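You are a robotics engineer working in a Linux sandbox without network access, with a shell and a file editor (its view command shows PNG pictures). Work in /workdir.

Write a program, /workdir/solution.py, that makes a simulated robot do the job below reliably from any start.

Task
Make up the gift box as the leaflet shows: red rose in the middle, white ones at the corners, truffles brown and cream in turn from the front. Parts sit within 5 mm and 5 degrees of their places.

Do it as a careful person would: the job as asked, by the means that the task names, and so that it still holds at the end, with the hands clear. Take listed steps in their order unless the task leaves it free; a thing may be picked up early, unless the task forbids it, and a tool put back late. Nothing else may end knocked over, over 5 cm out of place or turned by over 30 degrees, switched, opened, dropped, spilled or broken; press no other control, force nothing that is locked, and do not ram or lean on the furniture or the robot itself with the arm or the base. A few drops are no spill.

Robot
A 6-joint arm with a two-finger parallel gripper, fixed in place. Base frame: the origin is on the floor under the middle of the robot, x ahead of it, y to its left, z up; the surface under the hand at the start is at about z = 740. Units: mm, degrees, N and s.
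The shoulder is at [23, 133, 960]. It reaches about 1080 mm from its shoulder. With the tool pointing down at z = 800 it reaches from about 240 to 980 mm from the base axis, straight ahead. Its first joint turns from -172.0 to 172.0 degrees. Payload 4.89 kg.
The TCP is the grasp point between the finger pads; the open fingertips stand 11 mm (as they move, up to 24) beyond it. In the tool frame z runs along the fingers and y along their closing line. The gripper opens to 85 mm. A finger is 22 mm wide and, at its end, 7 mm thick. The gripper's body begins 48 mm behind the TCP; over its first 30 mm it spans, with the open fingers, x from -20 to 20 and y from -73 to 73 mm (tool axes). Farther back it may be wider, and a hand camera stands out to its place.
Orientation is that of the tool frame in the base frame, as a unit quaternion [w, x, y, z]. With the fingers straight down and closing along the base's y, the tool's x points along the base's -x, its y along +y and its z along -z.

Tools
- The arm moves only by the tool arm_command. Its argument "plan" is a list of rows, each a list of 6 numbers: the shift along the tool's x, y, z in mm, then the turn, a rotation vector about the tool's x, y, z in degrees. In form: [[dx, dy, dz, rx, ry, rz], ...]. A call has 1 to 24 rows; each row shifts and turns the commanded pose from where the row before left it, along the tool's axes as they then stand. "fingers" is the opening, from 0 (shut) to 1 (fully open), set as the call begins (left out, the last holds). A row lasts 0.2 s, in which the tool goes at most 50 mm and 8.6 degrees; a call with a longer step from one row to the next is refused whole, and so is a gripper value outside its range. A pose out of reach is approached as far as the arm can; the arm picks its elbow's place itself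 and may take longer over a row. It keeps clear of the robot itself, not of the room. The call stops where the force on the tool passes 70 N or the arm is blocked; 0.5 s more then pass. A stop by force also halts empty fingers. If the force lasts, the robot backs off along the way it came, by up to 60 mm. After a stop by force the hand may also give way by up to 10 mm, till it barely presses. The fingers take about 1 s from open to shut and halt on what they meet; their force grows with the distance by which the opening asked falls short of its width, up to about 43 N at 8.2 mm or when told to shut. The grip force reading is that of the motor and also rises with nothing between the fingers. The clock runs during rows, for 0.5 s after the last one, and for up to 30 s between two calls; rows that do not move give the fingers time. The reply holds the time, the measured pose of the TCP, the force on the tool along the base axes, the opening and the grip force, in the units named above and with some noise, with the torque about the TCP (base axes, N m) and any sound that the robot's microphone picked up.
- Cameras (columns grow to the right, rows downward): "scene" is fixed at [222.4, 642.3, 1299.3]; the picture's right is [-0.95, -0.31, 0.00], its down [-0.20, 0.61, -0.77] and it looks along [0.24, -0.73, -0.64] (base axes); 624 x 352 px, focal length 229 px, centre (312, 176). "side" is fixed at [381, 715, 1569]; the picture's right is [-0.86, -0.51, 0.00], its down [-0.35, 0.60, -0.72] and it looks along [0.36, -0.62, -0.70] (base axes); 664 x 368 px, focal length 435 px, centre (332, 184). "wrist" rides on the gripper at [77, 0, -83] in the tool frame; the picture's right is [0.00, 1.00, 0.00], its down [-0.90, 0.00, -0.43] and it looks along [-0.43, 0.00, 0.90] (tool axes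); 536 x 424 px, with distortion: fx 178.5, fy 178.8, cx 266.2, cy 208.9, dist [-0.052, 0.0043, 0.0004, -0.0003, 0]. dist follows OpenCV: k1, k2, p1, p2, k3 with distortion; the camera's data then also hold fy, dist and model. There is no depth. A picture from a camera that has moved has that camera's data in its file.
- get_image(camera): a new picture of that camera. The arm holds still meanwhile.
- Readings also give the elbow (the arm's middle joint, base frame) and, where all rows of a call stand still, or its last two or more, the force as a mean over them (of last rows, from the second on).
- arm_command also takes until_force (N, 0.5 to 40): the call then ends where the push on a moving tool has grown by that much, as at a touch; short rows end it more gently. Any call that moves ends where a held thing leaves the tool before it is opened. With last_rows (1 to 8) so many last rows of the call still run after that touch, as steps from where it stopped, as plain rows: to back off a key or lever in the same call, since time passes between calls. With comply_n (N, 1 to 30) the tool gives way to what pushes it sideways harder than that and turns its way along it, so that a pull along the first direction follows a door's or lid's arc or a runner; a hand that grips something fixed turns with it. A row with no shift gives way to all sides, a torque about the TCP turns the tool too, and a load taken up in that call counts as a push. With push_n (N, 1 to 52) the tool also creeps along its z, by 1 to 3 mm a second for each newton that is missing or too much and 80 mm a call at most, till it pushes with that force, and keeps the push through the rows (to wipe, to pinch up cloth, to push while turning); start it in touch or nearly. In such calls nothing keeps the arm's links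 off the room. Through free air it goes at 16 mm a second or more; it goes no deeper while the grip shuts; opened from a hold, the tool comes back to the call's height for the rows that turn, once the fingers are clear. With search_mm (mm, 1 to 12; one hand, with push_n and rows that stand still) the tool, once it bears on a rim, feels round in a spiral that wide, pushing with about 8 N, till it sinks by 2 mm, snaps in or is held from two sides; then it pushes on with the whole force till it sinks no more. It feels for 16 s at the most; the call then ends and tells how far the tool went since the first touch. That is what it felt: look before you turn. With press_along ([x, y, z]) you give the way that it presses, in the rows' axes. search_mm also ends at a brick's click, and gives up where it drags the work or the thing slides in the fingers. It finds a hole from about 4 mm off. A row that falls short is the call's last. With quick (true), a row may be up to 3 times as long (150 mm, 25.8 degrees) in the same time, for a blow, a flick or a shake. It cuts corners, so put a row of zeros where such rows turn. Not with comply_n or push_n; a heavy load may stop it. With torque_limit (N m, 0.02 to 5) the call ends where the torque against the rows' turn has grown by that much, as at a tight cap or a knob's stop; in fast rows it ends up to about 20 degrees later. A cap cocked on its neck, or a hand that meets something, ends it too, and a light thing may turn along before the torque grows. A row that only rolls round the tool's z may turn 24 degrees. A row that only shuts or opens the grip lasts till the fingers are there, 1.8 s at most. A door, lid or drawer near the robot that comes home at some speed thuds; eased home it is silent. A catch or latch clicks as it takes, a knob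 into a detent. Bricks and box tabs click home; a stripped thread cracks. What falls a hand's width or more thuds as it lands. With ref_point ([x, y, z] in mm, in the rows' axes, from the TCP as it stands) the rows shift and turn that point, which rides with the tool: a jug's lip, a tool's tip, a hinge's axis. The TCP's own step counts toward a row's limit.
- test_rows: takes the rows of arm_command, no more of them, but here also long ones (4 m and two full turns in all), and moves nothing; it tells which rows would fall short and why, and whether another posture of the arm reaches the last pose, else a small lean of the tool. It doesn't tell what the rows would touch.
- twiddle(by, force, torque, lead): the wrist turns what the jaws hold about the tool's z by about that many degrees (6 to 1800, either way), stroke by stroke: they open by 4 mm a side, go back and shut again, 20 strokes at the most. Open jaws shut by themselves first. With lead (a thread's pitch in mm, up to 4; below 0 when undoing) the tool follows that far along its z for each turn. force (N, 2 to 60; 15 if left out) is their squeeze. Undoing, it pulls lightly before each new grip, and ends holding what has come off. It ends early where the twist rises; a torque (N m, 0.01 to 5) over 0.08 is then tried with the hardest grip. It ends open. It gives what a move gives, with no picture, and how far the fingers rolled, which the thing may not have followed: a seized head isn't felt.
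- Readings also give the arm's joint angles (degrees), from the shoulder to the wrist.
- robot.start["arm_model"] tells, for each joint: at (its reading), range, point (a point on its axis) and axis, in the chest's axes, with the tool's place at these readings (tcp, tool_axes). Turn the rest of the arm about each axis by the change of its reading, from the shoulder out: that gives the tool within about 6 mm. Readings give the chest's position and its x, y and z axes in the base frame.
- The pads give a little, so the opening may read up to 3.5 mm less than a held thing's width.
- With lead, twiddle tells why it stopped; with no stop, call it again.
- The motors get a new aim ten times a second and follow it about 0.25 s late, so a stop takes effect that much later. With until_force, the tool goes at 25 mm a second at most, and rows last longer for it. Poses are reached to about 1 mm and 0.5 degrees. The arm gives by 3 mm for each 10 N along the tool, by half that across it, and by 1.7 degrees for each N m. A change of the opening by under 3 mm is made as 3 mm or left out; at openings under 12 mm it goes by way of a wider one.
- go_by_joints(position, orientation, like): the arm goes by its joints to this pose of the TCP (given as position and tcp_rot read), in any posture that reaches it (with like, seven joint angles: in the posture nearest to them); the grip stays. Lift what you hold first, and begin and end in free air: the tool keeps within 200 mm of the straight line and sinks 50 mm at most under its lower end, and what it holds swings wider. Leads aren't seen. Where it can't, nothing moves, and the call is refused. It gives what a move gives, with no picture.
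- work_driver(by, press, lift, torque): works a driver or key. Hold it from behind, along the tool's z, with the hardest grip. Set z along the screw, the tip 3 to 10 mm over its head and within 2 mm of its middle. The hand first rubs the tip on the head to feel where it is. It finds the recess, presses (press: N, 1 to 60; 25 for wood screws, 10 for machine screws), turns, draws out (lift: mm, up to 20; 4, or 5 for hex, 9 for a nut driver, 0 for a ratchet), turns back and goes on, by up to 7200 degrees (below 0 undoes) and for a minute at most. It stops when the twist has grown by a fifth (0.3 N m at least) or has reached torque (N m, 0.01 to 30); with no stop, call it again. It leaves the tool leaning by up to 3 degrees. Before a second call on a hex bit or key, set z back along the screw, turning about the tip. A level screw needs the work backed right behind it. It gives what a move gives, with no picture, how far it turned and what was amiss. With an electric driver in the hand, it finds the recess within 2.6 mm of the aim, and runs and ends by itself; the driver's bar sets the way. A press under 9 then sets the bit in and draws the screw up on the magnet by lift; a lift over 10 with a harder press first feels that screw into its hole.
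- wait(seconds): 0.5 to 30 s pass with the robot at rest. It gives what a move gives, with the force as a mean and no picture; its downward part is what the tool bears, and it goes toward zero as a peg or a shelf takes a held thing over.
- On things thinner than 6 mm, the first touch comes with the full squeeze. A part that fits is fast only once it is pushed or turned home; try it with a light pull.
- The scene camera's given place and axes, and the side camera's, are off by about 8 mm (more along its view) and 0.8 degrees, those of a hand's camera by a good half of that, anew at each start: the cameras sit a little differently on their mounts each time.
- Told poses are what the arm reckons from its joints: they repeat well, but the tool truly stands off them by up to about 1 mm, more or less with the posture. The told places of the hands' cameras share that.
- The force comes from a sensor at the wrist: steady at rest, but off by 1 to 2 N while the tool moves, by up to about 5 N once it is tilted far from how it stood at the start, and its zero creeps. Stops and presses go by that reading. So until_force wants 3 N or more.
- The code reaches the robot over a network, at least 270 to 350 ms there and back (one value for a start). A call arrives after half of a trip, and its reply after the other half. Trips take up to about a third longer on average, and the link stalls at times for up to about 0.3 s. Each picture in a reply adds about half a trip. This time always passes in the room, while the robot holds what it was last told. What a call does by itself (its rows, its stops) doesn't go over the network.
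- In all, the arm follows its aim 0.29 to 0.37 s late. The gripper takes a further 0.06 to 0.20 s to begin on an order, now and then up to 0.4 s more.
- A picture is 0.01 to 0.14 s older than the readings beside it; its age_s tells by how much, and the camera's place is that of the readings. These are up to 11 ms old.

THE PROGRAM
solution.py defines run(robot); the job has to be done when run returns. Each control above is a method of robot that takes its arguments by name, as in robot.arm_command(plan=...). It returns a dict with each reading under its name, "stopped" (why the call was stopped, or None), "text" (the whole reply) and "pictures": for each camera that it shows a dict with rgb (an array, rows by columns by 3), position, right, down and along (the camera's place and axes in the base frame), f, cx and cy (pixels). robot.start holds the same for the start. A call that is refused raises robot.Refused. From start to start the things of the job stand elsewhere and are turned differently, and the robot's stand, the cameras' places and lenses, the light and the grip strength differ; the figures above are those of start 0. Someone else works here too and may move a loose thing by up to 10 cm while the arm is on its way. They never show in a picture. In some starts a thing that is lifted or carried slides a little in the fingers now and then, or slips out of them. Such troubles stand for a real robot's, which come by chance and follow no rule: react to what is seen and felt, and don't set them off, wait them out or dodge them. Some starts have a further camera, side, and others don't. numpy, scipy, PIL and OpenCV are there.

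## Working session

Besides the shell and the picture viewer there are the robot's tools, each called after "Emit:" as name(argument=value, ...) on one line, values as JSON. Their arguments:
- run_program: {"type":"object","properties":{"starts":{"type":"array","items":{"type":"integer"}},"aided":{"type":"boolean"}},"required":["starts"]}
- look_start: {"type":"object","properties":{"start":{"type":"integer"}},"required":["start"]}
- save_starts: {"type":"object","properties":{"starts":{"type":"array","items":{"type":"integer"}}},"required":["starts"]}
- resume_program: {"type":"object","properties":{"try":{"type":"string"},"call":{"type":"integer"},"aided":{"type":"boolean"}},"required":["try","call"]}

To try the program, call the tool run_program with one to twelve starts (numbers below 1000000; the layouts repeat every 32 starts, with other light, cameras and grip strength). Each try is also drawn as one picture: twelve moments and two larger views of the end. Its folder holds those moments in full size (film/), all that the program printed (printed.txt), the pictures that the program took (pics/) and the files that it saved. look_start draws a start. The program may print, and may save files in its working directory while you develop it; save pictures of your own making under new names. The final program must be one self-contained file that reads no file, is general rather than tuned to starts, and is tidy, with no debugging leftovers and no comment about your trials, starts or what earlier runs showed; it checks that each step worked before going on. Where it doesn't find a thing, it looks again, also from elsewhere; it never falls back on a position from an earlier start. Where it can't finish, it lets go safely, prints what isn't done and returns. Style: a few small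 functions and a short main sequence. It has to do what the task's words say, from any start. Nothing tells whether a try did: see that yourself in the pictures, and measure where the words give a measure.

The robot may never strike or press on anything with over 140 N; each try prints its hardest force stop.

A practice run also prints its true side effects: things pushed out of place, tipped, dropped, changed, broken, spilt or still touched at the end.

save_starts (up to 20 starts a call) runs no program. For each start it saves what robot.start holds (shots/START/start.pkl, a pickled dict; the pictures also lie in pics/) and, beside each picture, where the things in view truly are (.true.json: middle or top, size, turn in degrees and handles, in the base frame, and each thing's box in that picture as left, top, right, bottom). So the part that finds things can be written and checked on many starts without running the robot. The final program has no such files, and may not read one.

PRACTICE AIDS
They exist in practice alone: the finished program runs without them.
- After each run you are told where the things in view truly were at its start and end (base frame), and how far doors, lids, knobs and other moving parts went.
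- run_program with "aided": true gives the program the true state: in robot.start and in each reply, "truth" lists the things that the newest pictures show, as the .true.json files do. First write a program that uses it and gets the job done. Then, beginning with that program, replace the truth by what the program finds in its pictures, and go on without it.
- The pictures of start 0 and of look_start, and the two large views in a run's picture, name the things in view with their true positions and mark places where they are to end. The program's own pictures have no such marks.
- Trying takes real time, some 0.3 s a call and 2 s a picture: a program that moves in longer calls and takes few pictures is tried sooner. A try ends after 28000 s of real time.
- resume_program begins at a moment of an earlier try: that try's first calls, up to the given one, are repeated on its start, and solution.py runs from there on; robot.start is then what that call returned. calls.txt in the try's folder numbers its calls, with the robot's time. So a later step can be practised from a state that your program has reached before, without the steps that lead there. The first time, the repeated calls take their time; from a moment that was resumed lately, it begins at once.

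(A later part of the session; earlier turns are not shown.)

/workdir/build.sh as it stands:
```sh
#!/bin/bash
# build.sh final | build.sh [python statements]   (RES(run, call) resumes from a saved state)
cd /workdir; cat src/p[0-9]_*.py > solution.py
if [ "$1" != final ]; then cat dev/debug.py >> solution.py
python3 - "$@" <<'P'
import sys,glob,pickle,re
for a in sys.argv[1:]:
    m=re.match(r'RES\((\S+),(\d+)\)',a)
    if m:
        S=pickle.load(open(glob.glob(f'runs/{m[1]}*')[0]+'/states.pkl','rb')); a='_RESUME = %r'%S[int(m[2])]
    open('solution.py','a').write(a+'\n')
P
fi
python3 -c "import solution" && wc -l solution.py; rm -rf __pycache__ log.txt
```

```bash
cd /workdir && cat src/p7_job.py; cat tmp/h1.py
```

```text
# ---------------------------------------------------------------- the job

class Job:
    def __init__(self, robot):
        self.arm = Arm(robot)
        self.bench = Bench(self.arm)
        self.todo = leaflet()
        self.origin = None      # the hand's pose as it took the held part
        self.misses = []        # where the hand failed to get hold of a part

    @property
    def parts(self):
        return [step.part for step in self.todo]

    def setback(self, pose):
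        """The cost of trying again where the hand has failed."""
        return 8 * sum(norm(at(pose) - place) < 20 for place in self.misses)

    def plan_grip(self, step, sighting):
        """The hand's best pose on a part: clear of other things, upright and with little left to turn."""
        part, obstacles, plans = step.part, self.bench.obstacles(but=sighting.pose), []
        for turn in (0, 180) if part.shape.period < 360 else (0,):
            pose = sighting.pose @ flat(yaw=turn)
            for rank, grip in enumerate(part.grips):
                upright = pose @ part.grasp(grip)
                goal = shifted(leaned(shifted(upright, UP * 45)), -UP * 45)
                lean = norm(coordinates(goal)[4:])
                twists = np.array([twist(goal), twist(self.bench.place(step) @ part.grasp(grip))])
                if reachable(goal) and lean <= (15 if isinstance(part.shape, Head) else 2) and max(abs(twists)) < 165:
                    room = min(clearance(goal, part.opening, obstacles), 12)
                    cost = rank + lean - room + np.ptp(twists) / 60 + self.setback(goal)
                    plans.append((cost, len(plans), goal, pose))
        return min(plans)[2:] if plans else (None, None)

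    def hemmed_in(self, sighting, goal):
        """Whether the fingers lack room beside a foam bar. The more often they have failed, the more they need."""
        room = min(clearance(goal, BAR.opening, self.bench.obstacles(but=sighting.pose)), 12)
        return sighting.shape is FOAM and room < self.setback(goal) / 2 - 2

    def pull(self, part, pose, distance=70, spread=30):
        """Draws a part nearer, or aside where there's more room, with the fingertips of the leaning hand."""
        arm, top = self.arm, carry(pose, UP * part.shape.top)
        away = hard_way(hand(top + UP * 65, 0))
        outline, others = carry(pose, part.shape.points) - top, self.bench.obstacles(but=pose) - top
        ways = (-distance * unit(away + turn) for turn in sorted(np.linspace(-spread, spread, 9), key=abs))
        way = max(ways, key=lambda way: min(cdist((outline + way)[:, :2], others[:, :2]).min(), 22))
        far_edge = (outline @ unit(away))[abs(outline @ unit(away + 90)) < 8].max()

        def tips(reach, lean, height):
            axes = hand(top, heading(top) + 150, -lean * unit(away + 90))[:3, :3]
            return frame(top + reach * unit(away) + UP * height - fingertip(0) * axes[:, 2], axes)

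        for reach in [far_edge + 14] * int(far_edge < distance - 25) + [20, 10, 0, -10, -20]:
            for lean in range(30, 56, 4):
                if reachable(tips(reach, lean, 26)) and reachable(tips(reach, lean, -12)):
                    arm.grip(0)
                    arm.travel(tips(reach - 40, lean, 80))
                    arm.go(tips(reach, lean, 26))
                    height = arm.lower(tips(reach, lean, -12), step=2, force=3) - 13.5
                    arm.go(tips(reach, lean, height), shifted(tips(reach, lean, height), way), step=10)
                    return arm.go(shifted(tips(reach - 30, lean, 80), way))
        raise Trouble(f'the {part.name} lies out of reach')

    def make_room(self, step):
        """Where two bars leave the third too little room, the fingers open between them and push them apart."""
        arm, bench = self.arm, self.bench
        bars = [other for other in bench.built if other.part is step.part is BAR]
        for _ in range(3 * (len(bars) == 2)):
            view = arm.look_at(carry(bench.place(step), UP * FOAM.top), 200)
            seen = bench.see_box(view) and all([bench.see_built(view, bar, LYING) for bar in bars])
            if not seen or np.ptp([bench.built[bar][1, 3] for bar in bars]) > np.ptp(ROWS) - 1.5:
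                return
            goal = bench.place(step) @ hand(UP * 40, 0)
            arm.grip(14)
            arm.travel(shifted(goal, UP * 50))
            if arm.enter(goal, 28) < 4:
                arm.grip(31.5)
                arm.grip(18)
            arm.rise(50)

    def take(self, step):
        arm, bench, part = self.arm, self.bench, step.part
        for _ in range(7):
            sighting = bench.locate(part, self.parts)
            goal, pose = self.plan_grip(step, sighting)
            if goal is None and part.block:
                self.pull(part, sighting.pose)
            elif goal is not None and self.hemmed_in(sighting, goal):
                self.pull(part, sighting.pose, 35, 110)
            else:
                break
        sighting.failures += 1
        if goal is None:
            raise Trouble(f'the {part.name} stays out of reach')
        on_part = inv(pose) @ goal
        arm.grip(part.opening)
        arm.travel(shifted(goal, UP * 45))
        pose, support = sighting.shape.fit(arm.look(), pose)
        if support < .55:
            raise Trouble(f'the {part.name} is no longer there')
        if arm.enter(pose @ on_part, part.depth) > 4 or not arm.seize(part.closing_for(arm.strength), part.width):
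            self.misses.append(at(goal))
            arm.release(part.opening - arm.gap)
            raise Trouble(f'the grip missed the {part.name}')
        bench.loose.remove(sighting)
        bench.note_beside(sighting, self.parts)
        arm.load, self.origin = inv(on_part), pose @ on_part
        arm.rise(part.lift - part.foot if part.block else 45, step=15)

    def hover(self, step):
        """Brings the held part over its place and looks at that. Tells whether it's still under the part."""
        arm, bench, part = self.arm, self.bench, step.part
        place = bench.place(step)
        for lift in (part.lift, part.lift + 110):
            goal = shifted(place, UP * (TABLE + lift - place[2, 3])) @ inv(arm.load)
            arm.travel(leaned(goal), cruise=goal[2, 3])
            view = arm.look()
            view.cover(part.shape.corners(view.tool @ arm.load))
            if bench.see_box(view):
                if step.base and step.base.part is not LINER:
                    bench.see_built(view, step.base)
                return apart(at(place), at(bench.place(step))) < 15
        raise Trouble('the box is not where it was')

    def aim(self, place):
        """Stands a held rose over its hole, and looks till its stem stays there, as it may swing. Gives its place."""
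        arm = self.arm
        for _ in range(5):
            view = arm.look()
            tip, (hole, support) = stem_end(view, flat(z=arm.load[2, 3])), HOLE.fit(view, place)
            place = hole if support > .55 else place
            if tip is not None:
                tip *= norm(at(arm.load)) / norm(tip)
                arm.load = frame(tip, Rotation.align_vectors(-tip, arm.load[:3, 2])[0].as_matrix() @ arm.load[:3, :3])
            goal = shifted(place, UP * (HOLE.top + 28)) @ inv(arm.load)
            if tip is not None and norm(at(arm.pose @ arm.load) - at(goal @ arm.load)) < 3:
                break
            arm.go(goal, step=20)
        return place

    def plant(self, place, shift):
        """Sets a held rose's stem in its hole, gently at first. Gives the height that is left."""
        arm, depth = self.arm, HOLE.top + 2
        goal = self.aim(place) @ flat(*shift, -2) @ inv(arm.load)
        arm.go(shifted(goal, UP * (depth + 11)), step=10)
        arm.settle(shifted(goal, UP * (depth + 11)))
        if arm.lower(shifted(goal, UP * (depth - 6)), step=1, force=3) < 1.5:
            arm.lower(goal, step=2.5)
        left = arm.pose[2, 3] - goal[2, 3]
        if left > depth - 10:       # the stem stands on the foam, which shows how far it has slid in the fingers
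            arm.load = arm.load @ flat(z=depth - left)
        return left

    def put(self, step):
        arm, part = self.arm, step.part
        for shift in ((0, 0), (.5, .5), (-.5, -.5), (1, -1), (-1, 1)):
            if not (self.hover(step) or self.hover(step)):
                raise Trouble('the box keeps moving')
            place = self.bench.place(step)
            goal = place @ flat(*shift, part.drop or -2) @ inv(arm.load)
            if step.way:
                way = [place @ inv(step.place) @ pose @ inv(arm.load) for pose in step.way]
                arm.go(way[0], step=10)
                arm.settle(way[0])
                if not arm.move(*way[1:], goal, step=2.5, until_force=8):
                    arm.rise(45, step=10)
                    break
                return arm.release(part.release)
            if isinstance(part.shape, Head):
                left = self.plant(place, shift)
            else:
                arm.go(shifted(goal, UP * min(arm.pose[2, 3] - goal[2, 3], part.sink + 70)), step=20)
                left = arm.enter(goal, part.sink + 2)
            if left < part.short:
                return arm.release(part.release)
            arm.rise(20, step=10)
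        raise Trouble(f'the {part.name} does not go in')

    def straighten(self, step):
        """Stands up the card, which has play in its slot: takes hold of it, lifts it a little and sets it down."""
        arm, part = self.arm, step.part
        goal = self.bench.place(step) @ part.grasp(part.grips[0])
        arm.grip(part.opening)
        arm.travel(shifted(goal, UP * 45))
        if arm.enter(goal, part.depth) < 4 and arm.seize(part.closing, part.width):
            arm.rise(2.5, step=1)
            arm.lower(shifted(goal, -2 * UP), step=1, force=3)
        arm.release(part.release)

    def put_back(self, part):
        self.arm.travel(shifted(self.origin, UP * 60))
        self.arm.enter(self.origin, 45)
        self.arm.release(part.release)

    def stands_ready(self, step, middle):
        """Whether a fallen part stands so that it can be taken as usual. If so, it counts as loose again."""
        bench, part, pose = self.bench, step.part, middle @ inv(step.part.block.middle)
        shape, foot = (part.shape, part.foot * (part is DIVIDER)) if bench.on_table(pose) else (part.boxed, FLOOR)
        level = abs(middle[2, 0]) < .07 and middle[2, 2] > .96 and abs(pose[2, 3] - TABLE - foot) < 7
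        if not level or not (bench.on_table(pose) or part is DIVIDER and apart(at(pose), at(bench.box)) < 25):
            return False
        sighting = Sighting(shape, flat(*at(middle)[:2], TABLE + foot, yaw_of(pose)), 1, failures=-2)
        bench.loose.append(sighting)
        if bench.confirm(sighting):
            goal = self.plan_grip(step, sighting)[0]
            if goal is None or clearance(goal, part.opening, bench.obstacles(but=sighting.pose)) > 3:
                return True
            bench.loose.remove(sighting)
        return False

    def lift(self, part, middle):
        """Picks a fallen part up however it lies, by a hold that hasn't failed before."""
        arm, steps = self.arm, np.arange(-160, 161, 8)
        if part is DIVIDER and abs(middle[2, 2]) < .2:      # a board that seems nearly flat is pinched as if it were
            middle = middle @ frame(axes=rot(X * np.degrees(np.arctan(middle[2, 2] / middle[2, 1]))))
        ground = flat(*at(middle)[:2], TABLE - 10 + FLOOR * (not self.bench.on_table(middle)))
        obstacles = np.vstack([self.bench.obstacles(), carry(ground, list(product(steps, steps, [0])))])

        def cost(hold):
            pose = middle @ hold.start
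            cramped = clearance(pose, hold.opening, obstacles) < part.block.room
            return hold.cost + effort(pose, hold.opening, obstacles) + self.setback(pose) + 1000 * cramped

        hold = min(part.holds(), key=cost)
        if cost(hold) == np.inf:
            return self.pull(part, middle @ inv(part.block.middle))
        if cost(hold) > 500:
            raise Missing(f'no hold on the fallen {part.name} leaves the hand room')
        goal = middle @ hold.start
        arm.grip(hold.opening)
        arm.travel(goal @ flat(z=-45))
        if part is INSERT:      # its wells leave the fingers little play
            pose, support = part.shape.fit(arm.look(), middle @ inv(part.block.middle), LOOSE)
            goal = pose @ part.block.middle @ hold.start if support > .6 else goal
            arm.go(goal @ flat(z=-30), step=10)
        if not arm.move(goal, step=3, until_force=4):
            arm.go(arm.pose @ flat(z=min(fingertip(hold.opening) - fingertip(hold.width) + 1.5, -1)))
        left = (inv(arm.pose) @ goal)[2, 3]
        if left > 14 or not arm.seize(max(hold.width - part.block.squeeze, 0), hold.width):
            self.misses.append(at(goal))
            arm.release(hold.opening - arm.gap)
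            raise Astray(f'the grip missed the fallen {part.name}', at(middle))
        arm.load = flat(z=left) @ inv(part.block.middle @ hold.end)
        arm.rise(60, step=10)

    def set_down(self, part):
        """Sets a held part down upright, or so that it comes a step nearer to that. Gives the spot.

        A part held from its side is tipped over. A board held by its edges is laid across a corner of the
        box, where the fingers get at its faces.
        """
        arm, bench, block = self.arm, self.bench, part.block
        on_block = inv(arm.load @ block.middle)
        roll = round(np.degrees(np.arctan2(on_block[1, 2], -on_block[2, 2])))
        if part is not DIVIDER:
            roll -= np.clip(roll, -55, 55)
            places = [bench.last[TRAY] @ flat(yaw=yaw) for yaw in (0, 90, 180, 270)]
        else:
            place = flat(-94, 57, BOX.top, 45) if roll % 180 else flat(z=FLOOR)
            places = [bench.box @ place @ flat(yaw=yaw) for yaw in (0, 180)]
        turned, obstacles = frame(axes=rot(-X * roll)), bench.obstacles()
        turned[2, 3] = -carry(turned, block.corners)[:, 2].min()
        goal = min((place @ turned @ on_block for place in places), key=lambda p: effort(p, arm.gap + 10, obstacles))
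        arm.travel(leaned(shifted(goal, UP * 65)))
        arm.lower(shifted(goal, -UP * 15), step=3, force=3)
        spot = at(arm.pose @ inv(on_block))
        arm.release(10)
        return spot

    def inspect(self, step):
        """Checks from above that a part sits in its place. The card's top only stands out from the front."""
        bench, part = self.bench, step.part
        for height in (200, 250):
            view = self.arm.look_at(carry(bench.place(step), [-135 * (part is CARD), 0, part.shape.top]), height)
            if bench.see_box(view) and part is CARD:
                bench.see_built(view, step.base, LYING)
            pose, support = part.boxed.fit(view, bench.place(step), LOOSE, (6, 4, 2.5, 1.5), least=.2)
            if support > .55 and bench.accept(step, pose):
                if part is not LINER:
                    bench.see_built(view, step, LYING)
                return True
        return False

    def retrieve(self, step, middle):
        """Gives None if a part that has gone astray stands ready to be taken, else lifts it and gives its spot."""
        if self.stands_ready(step, middle):
            return None
        self.lift(step.part, middle)
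        return at(middle)

    def install(self, step):
        """Puts one part in its place, and gets it back where it goes astray. Tells whether it's seen to sit there."""
        arm, part, spot, placed, searches = self.arm, step.part, None, False, 0
        for attempt in range(24 if part.block else 12):
            try:
                if arm.load is not None and part.block:
                    spot = self.set_down(part)
                elif spot is None:
                    if arm.load is None:
                        self.make_room(step)
                        self.take(step)
                    self.put(step)
                    spot, placed = at(self.bench.place(step)), True
                elif apart(spot, at(self.bench.place(step))) < 25 and self.inspect(step):
                    return True
                elif part.block:
                    middle = self.bench.hunt(part, spot)
                    if part.block.topsy and self.bench.accept(step, middle @ inv(part.block.middle)):
                        return True
                    spot = self.retrieve(step, middle)
                elif placed and part is CARD and attempt < 10:
                    self.straighten(step)
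                elif placed:
                    return False
                else:
                    spot = None
            except Trouble as trouble:
                print(f'{part.name}: {trouble}')
                spot, searches = getattr(trouble, 'spot', spot), searches + isinstance(trouble, Missing)
                if searches == 3:
                    break
        raise Trouble(f'the {part.name} could not be put in its place')

    def let_go(self):
        """Puts down whatever the hand still holds, and takes the hand clear."""
        try:
            if self.arm.load is not None:
                part = self.todo[0].part
                self.set_down(part) if part.block else self.put_back(part)
            self.arm.rise(100)
        except Trouble as trouble:
            print(f'While letting go, {trouble}.')


def run(robot):
    job, unsure = Job(robot), []
    try:
        job.bench.calibrate()
        job.bench.survey(job.parts)
        while job.todo:
            if not job.install(job.todo[0]):
                unsure.append(job.todo[0].part.name)
            job.todo.pop(0)
    except (Trouble, robot.Refused) as trouble:
        print(f'Stopped, because {trouble}. Not done:', ', '.join(part.name for part in job.parts))
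    job.let_go()
    if unsure:
        print('Put in, but not seen to sit right:', ', '.join(unsure))
    elif not job.todo:
        print('The gift box is made up.')
import sys; sys.path.insert(0,'dev')
from lib import *
SH=[BOX, PLATE] + [p.shape for p in (DIVIDER, LINER, BAR, INSERT, CARD, BROWN, CREAM, RED, WHITE, PINK)]
def state(run):
    S=pickle.load(open(glob.glob(f'runs/{run}*')[0]+'/states.pkl','rb')); r=pickle.loads(S[min(S)])
    b=Bench(None); b.box,b.home=r['box'],r['home']; b.loose=[Sighting(SH[i],p,q) for i,p,q in r['loose']]
    sg=b.sightings(BOARD)[0]; b.loose.remove(sg); b.note_beside(sg,[CARD]); return b,sg
def table(b,middle,holds,n=14):
    steps=np.arange(-160,161,8); ground=flat(*at(middle)[:2],TABLE-10)
    things=b.obstacles(); ob=np.vstack([things,carry(ground,list(product(steps,steps,[0])))]); R=[]
    for h in holds:
        p=middle@h.start; e=effort(p,h.opening,ob)
        if e<np.inf: R.append([h.cost+e,h.width,h.opening,at(h.end)[0],norm(coordinates(p)[4:]),norm(rotvec((inv(h.start)@h.end)[:3,:3])),clearance(p,h.opening,things),clearance(p,h.opening,ob),twist(p)])
    return np.array(sorted(R))
if __name__=='__main__':
    b,sg=state('088'); np.set_printoptions(precision=0)
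    m=flat(301.8,-425.9,753.4,20.5)
    for s in (1,-1):
        M=m@frame(axes=rot(X*65*s)); hi=max([carry(M,[0,0,25]),carry(M,[0,0,-25])],key=lambda p:p[2])
        if norm(hi[:2])<norm(at(M)[:2]): break
    R=table(b,M,DIVIDER.holds()); print('cost width opening x lean swing clear clear+table twist'); print(R[:6]); print(R[R[:,1]==6][:8])
    print(sg.pose, carry(inv(sg.pose),at(M)))
```

```bash
cd /workdir && cat tmp/cap.py tmp/slipped.py; ./build.sh "RES(088,25)" "_LAST=1" "_CAP=5" && cat tmp/cap.py tmp/slipped.py >> solution.py
```

```text
_lift0 = Job.lift
def _lift(s, *a):
    _STATE['lifts'] = _STATE.get('lifts', 0) + 1
    if _STATE['lifts'] > _CAP: raise SystemError('cap')
    return _lift0(s, *a)
Job.lift = _lift
_mv = Arm.move
def _move(s, *g, **k):
    r = _mv(s, *g, **k)
    if 'until_force' in k: say('    felt', _p(s.pose), 'goal', _p(g[-1]), 'left %.1f' % (inv(s.pose) @ g[-1])[2, 3], 'z', s.pose[:3, 2] * 10, 'y', s.pose[:3, 1] * 10, 'gap', s.gap)
    return r
Arm.move = _move
_take0 = Job.take
def _take(s, step):
    if not _STATE.get('slipped'):
        _STATE['slipped'] = 1; sg = s.bench.sightings(step.part.shape)[0]; s.bench.loose.remove(sg); s.bench.note_beside(sg, s.parts)
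        s.bench.last[sg.shape] = sg.pose
        raise Astray('slipped', at(sg.pose))
    return _take0(s, step)
Job.take = _take
1556 solution.py
```

Emit:
resume_program(try="077_start344", call=35, aided=true)

```text
start 344: the program ran to its end; ended at 377 s after 108 calls; force stops 0; side effects: none; picture: runs/090_start344/film.png
truly, at the start (base frame, mm): wooden gift box middle [342.0, -592.0, 770.0], turned -175.0 degrees; plywood divider middle [285.0, -401.0, 771.0], turned -71.0 degrees; plastic liner middle [89.0, -474.0, 758.0], turned 180.0 degrees; foam bar middle [124.0, -657.0, 762.0], turned -89.0 degrees; foam bar middle [72.0, -844.0, 762.0], turned 88.0 degrees; foam bar middle [-66.0, -729.0, 762.0], turned -131.0 degrees; short rose middle [696.0, -553.0, 795.0], turned -165.0 degrees; short rose middle [717.0, -626.0, 795.0], turned -125.0 degrees; short rose middle [532.0, -518.0, 795.0], turned -85.0 degrees; short rose middle [551.0, -589.0, 795.0], turned -45.0 degrees; short rose middle [568.0, -666.0, 795.0], turned -5.0 degrees; short rose middle [676.0, -477.0, 795.0], turned 35.0 degrees; short rose middle [642.0, -643.0, 795.0], turned 75.0 degrees; short rose middle [603.0, -498.0, 795.0], turned 115.0 degrees; short rose middle [622.0, -572.0, 795.0], turned 155.0 degrees; truffle insert middle [-131.0, -504.0, 765.0], turned -3.0 degrees
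truly, at the end (base frame, mm): wooden gift box middle [342.0, -592.0, 770.0], turned -175.0 degrees; plywood divider middle [286.0, -596.0, 773.0], turned -174.0 degrees; plastic liner middle [89.0, -474.0, 758.0], turned 180.0 degrees; foam bar middle [124.0, -657.0, 762.0], turned -89.0 degrees; foam bar middle [72.0, -844.0, 762.0], turned 88.0 degrees; foam bar middle [-66.0, -729.0, 762.0], turned -131.0 degrees; short rose middle [696.0, -553.0, 795.0], turned -165.0 degrees; short rose middle [717.0, -626.0, 795.0], turned -125.0 degrees; short rose middle [532.0, -518.0, 795.0], turned -85.0 degrees; short rose middle [551.0, -589.0, 795.0], turned -45.0 degrees; short rose middle [568.0, -666.0, 795.0], turned -5.0 degrees; short rose middle [676.0, -477.0, 795.0], turned 35.0 degrees; short rose middle [642.0, -643.0, 795.0], turned 75.0 degrees; short rose middle [603.0, -498.0, 795.0], turned 115.0 degrees; short rose middle [622.0, -572.0, 795.0], turned 155.0 degrees; truffle insert middle [-131.0, -504.0, 765.0], turned -3.0 degrees
[0] divider: slipped; [22] divider: the grip missed the fallen divider; [107] Stopped, because dev stop. Not done:;
```

```bash
cd /workdir && grep -v "fit \|search" runs/090_start344/log.txt | cut -c1-190 | head -80
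```

```text
[0 0s] INSTALL divider
[0 0s] PRINT divider: slipped
[2 100s]    grip 0.0 -> 0.0 f25.3 F[-0.3, 0.2, -0.3]
[15 124s]   hunt divider [ 281.7 -398.2  746. ] -> (302.0 -425.9 753.6 y-159.8 t64.4) [([304.0, -430.0, 753.0], 116)]
[15 124s]   stands_ready divider (302.0 -425.9 753.6 y-159.8 t64.4) -> False 
[15 124s] LIFT divider (302.0 -425.9 753.6 y-159.8 t64.4)
[16 140s]    grip 80.0 -> 80.1 f0.0 F[-0.2, 0.5, 0.2]
[16 140s]    lean goal (382.1 -366.6 816.9 y-171.5 t39.1) tw -64
[19 151s]     felt (375.6 -393.8 782.4 y-171.1 t39.0) goal (375.9 -394.3 782.0 y-171.5 t39.1) left 0.6 z [-1.3 -6.2 -7.8] y [-2.9  7.7 -5.6] gap 80.1
[20 154s]    grip 0.0 -> 0.0 f24.8 F[0.1, 2.9, -1.0]
[21 156s]    grip 80.0 -> 80.1 f0.0 F[0.1, 3.1, -0.3]
[22 158s] PRINT divider: the grip missed the fallen divider
[24 161s]    grip 0.0 -> 0.0 f25.8 F[0.4, 2.5, -1.3]
[36 181s]   hunt divider [ 302.  -425.9  753.6] -> (306.2 -436.5 745.3 y14.5 t86.2) [([307.0, -439.0, 743.0], 90)]
[36 181s]   stands_ready divider (306.2 -436.5 745.3 y14.5 t86.2) -> False 
[36 181s] LIFT divider (306.2 -436.5 745.3 y14.5 t86.2)
[37 197s]    grip 74.0 -> 73.5 f0.1 F[-0.1, 0.4, 0.4]
[39 206s]     felt (375.7 -419.5 756.7 y-165.3 t0.5) goal (376.0 -418.5 757.9 y-165.5 t0.4) left -1.2 z [ -0.1  -0.  -10. ] y [-2.5  9.7  0. ] gap 73.5
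[40 208s]    grip 40.0 -> 50.1 f30.2 F[-0.5, 2.2, 9.5]
[41 210s] SET_DOWN divider
[44 223s]    STOP stopped in row 24: the force on the tool changed by as much   [394.4, -694.4, 820.3] [-0.2, 0.5, 0.2] [-0.08, 0.03, 0.01] 50.1
[44 223s]     felt (393.2 -692.8 820.4 y50.3) goal (393.3 -693.0 799.8 y50.3) left 20.5 z [ -0.   0. -10.] y [ 7.7 -6.4 -0. ] gap 50.1
[45 224s]    grip 60.1 -> 60.0 f0.1 F[0.1, 0.4, 0.3]
[48 229s]    grip 0.0 -> 0.0 f25.0 F[-0.1, 0.5, 0.3]
[60 250s]   hunt divider [ 439.1 -637.4  808.6] -> (438.8 -638.0 802.9 y50.2 t85.6) [([440.0, -640.0, 803.0], 90)]
[60 250s]   stands_ready divider (438.8 -638.0 802.9 y50.2 t85.6) -> False 
[60 250s] LIFT divider (438.8 -638.0 802.9 y50.2 t85.6)
[61 266s]    grip 80.0 -> 80.1 f0.0 F[-0.2, 0.7, 0.7]
[61 266s]    lean goal (395.4 -602.2 849.8 y50.2 t60.0) tw 45
[63 274s]     felt (425.3 -627.2 827.1 y50.2 t59.7) goal (425.4 -627.1 827.3 y50.2 t60.0) left -0.1 z [ 6.7 -5.5 -5. ] y [ 3.8 -3.3  8.6] gap 80.1
[64 276s]    grip 0.0 -> 6.3 f30.1 F[-0.3, 2.1, 6.7]
[65 278s] SET_DOWN divider
[68 291s]    STOP stopped in row 20: the force on the tool changed by as much   [341.9, -591.7, 809.2] [-0.3, 0.7, 0.4] [-0.07, -0.04, 0.0] 6.0
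[68 291s]     felt (340.6 -590.1 809.3 y-174.8 t0.3) goal (340.2 -589.7 783.1 y-174.7) left 26.1 z [  0.1   0.  -10. ] y [-0.9 10.  -0. ] gap 6.0
[69 292s]    grip 16.0 -> 15.9 f0.2 F[-0.5, 0.7, 0.4]
[72 297s]    grip 0.0 -> 0.0 f25.4 F[-0.4, 0.4, -0.1]
[84 315s]   hunt divider [ 340.8 -590.1  784.2] -> (340.6 -590.1 773.3 y5.1 t0.9) [([341.0, -592.0, 773.0], 0)]
[86 330s]   plan_grip divider wood(340.1 -589.7 748.0 y-84.9)1.00 -> [(340.1 -589.7 797.3 y-174.9) (340.1 -589.7 748.0 y-84.9)] 
[86 330s]   stands_ready divider (340.6 -590.1 773.3 y5.1 t0.9) -> True 
[88 332s]   plan_grip divider wood(340.3 -589.7 748.0 y-84.9)1.00 -> [(340.3 -589.7 797.3 y-174.9) (340.3 -589.7 748.0 y-84.9)] 
[89 335s]    grip 20.0 -> 20.1 f0.1 F[-0.4, 0.3, 0.8]
[92 342s]     felt (340.2 -591.1 827.3 y-175.0) goal (340.1 -590.0 827.3 y-174.8) left -0.0 z [  0.  -0. -10.] y [-0.9 10.  -0. ] gap 20.1
[96 350s]     felt (340.1 -589.9 796.7 y-174.5) goal (340.1 -590.0 797.3 y-174.8) left -0.6 z [  0.   0. -10.] y [-1. 10.  0.] gap 20.1
[96 350s]   enter (340.1 -590.0 797.3 y-174.8) 25 -> -0.60 
[97 352s]    grip 0.0 -> 6.0 f30.3 F[-0.4, 0.4, 0.7]
[98 354s] PUT divider
[102 362s]     felt (284.9 -594.6 854.0 y95.2) goal (285.0 -594.7 854.3 y95.3) left -0.2 z [ -0.  -0. -10.] y [10.   0.9 -0. ] gap 6.0
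[103 368s]     felt (284.6 -593.9 796.9 y95.6) goal (285.0 -594.7 795.3 y95.3) left 1.7 z [  0.   0. -10.] y [10.  1.  0.] gap 6.0
[103 368s]   enter (285.0 -594.7 795.3 y95.3) 54 -> 1.70 
[104 370s]    grip 14.0 -> 14.1 f0.1 F[-0.1, 0.8, 0.4]
[105 372s] INSPECT divider
[107 374s]   see_built v divider [4. 4. 0. 0. 0. 4.] -> True (55.8 -0.7 8.0 y0.1)
[107 374s] PRINT Stopped, because dev stop. Not done: liner, foam bar, foam bar, foam bar, insert, brown truffle, cream truffle, brown truffle, cream truffle, card, red rose, white rose, whi
[108 376s] END real 147 s
```

View /workdir/runs/090_start344/film.png

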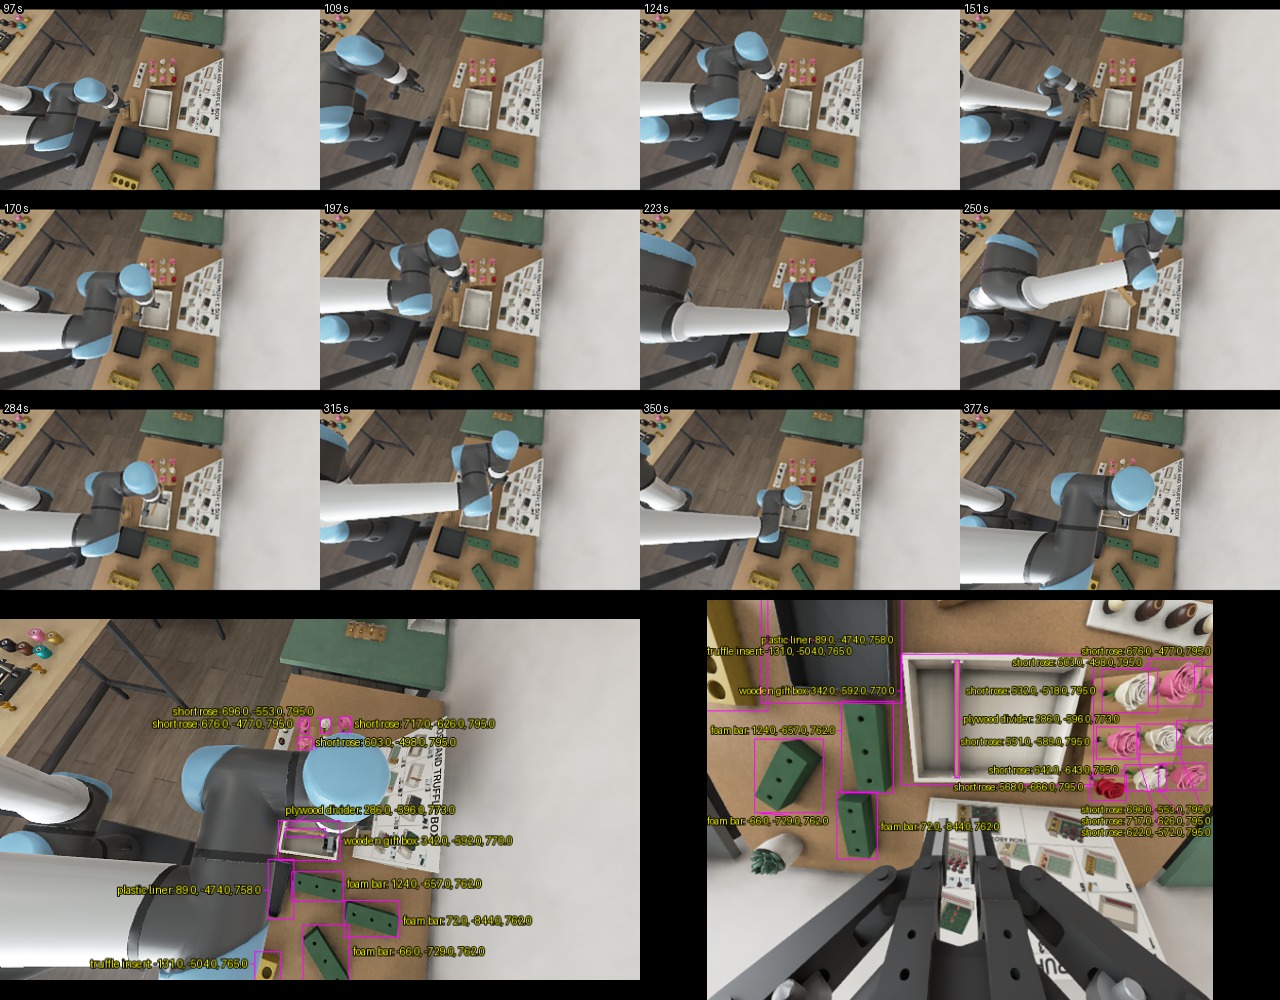

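```bash
cd /workdir && awk 'length>120' src/*.py; ./build.sh final && cp solution.py tmp/final_v11.py && rm -rf tmp/src_v11 && cp -r src tmp/src_v11 && grep -n "truth\|_STATE\|open(" solution.py
```

```text
1431 solution.py
```

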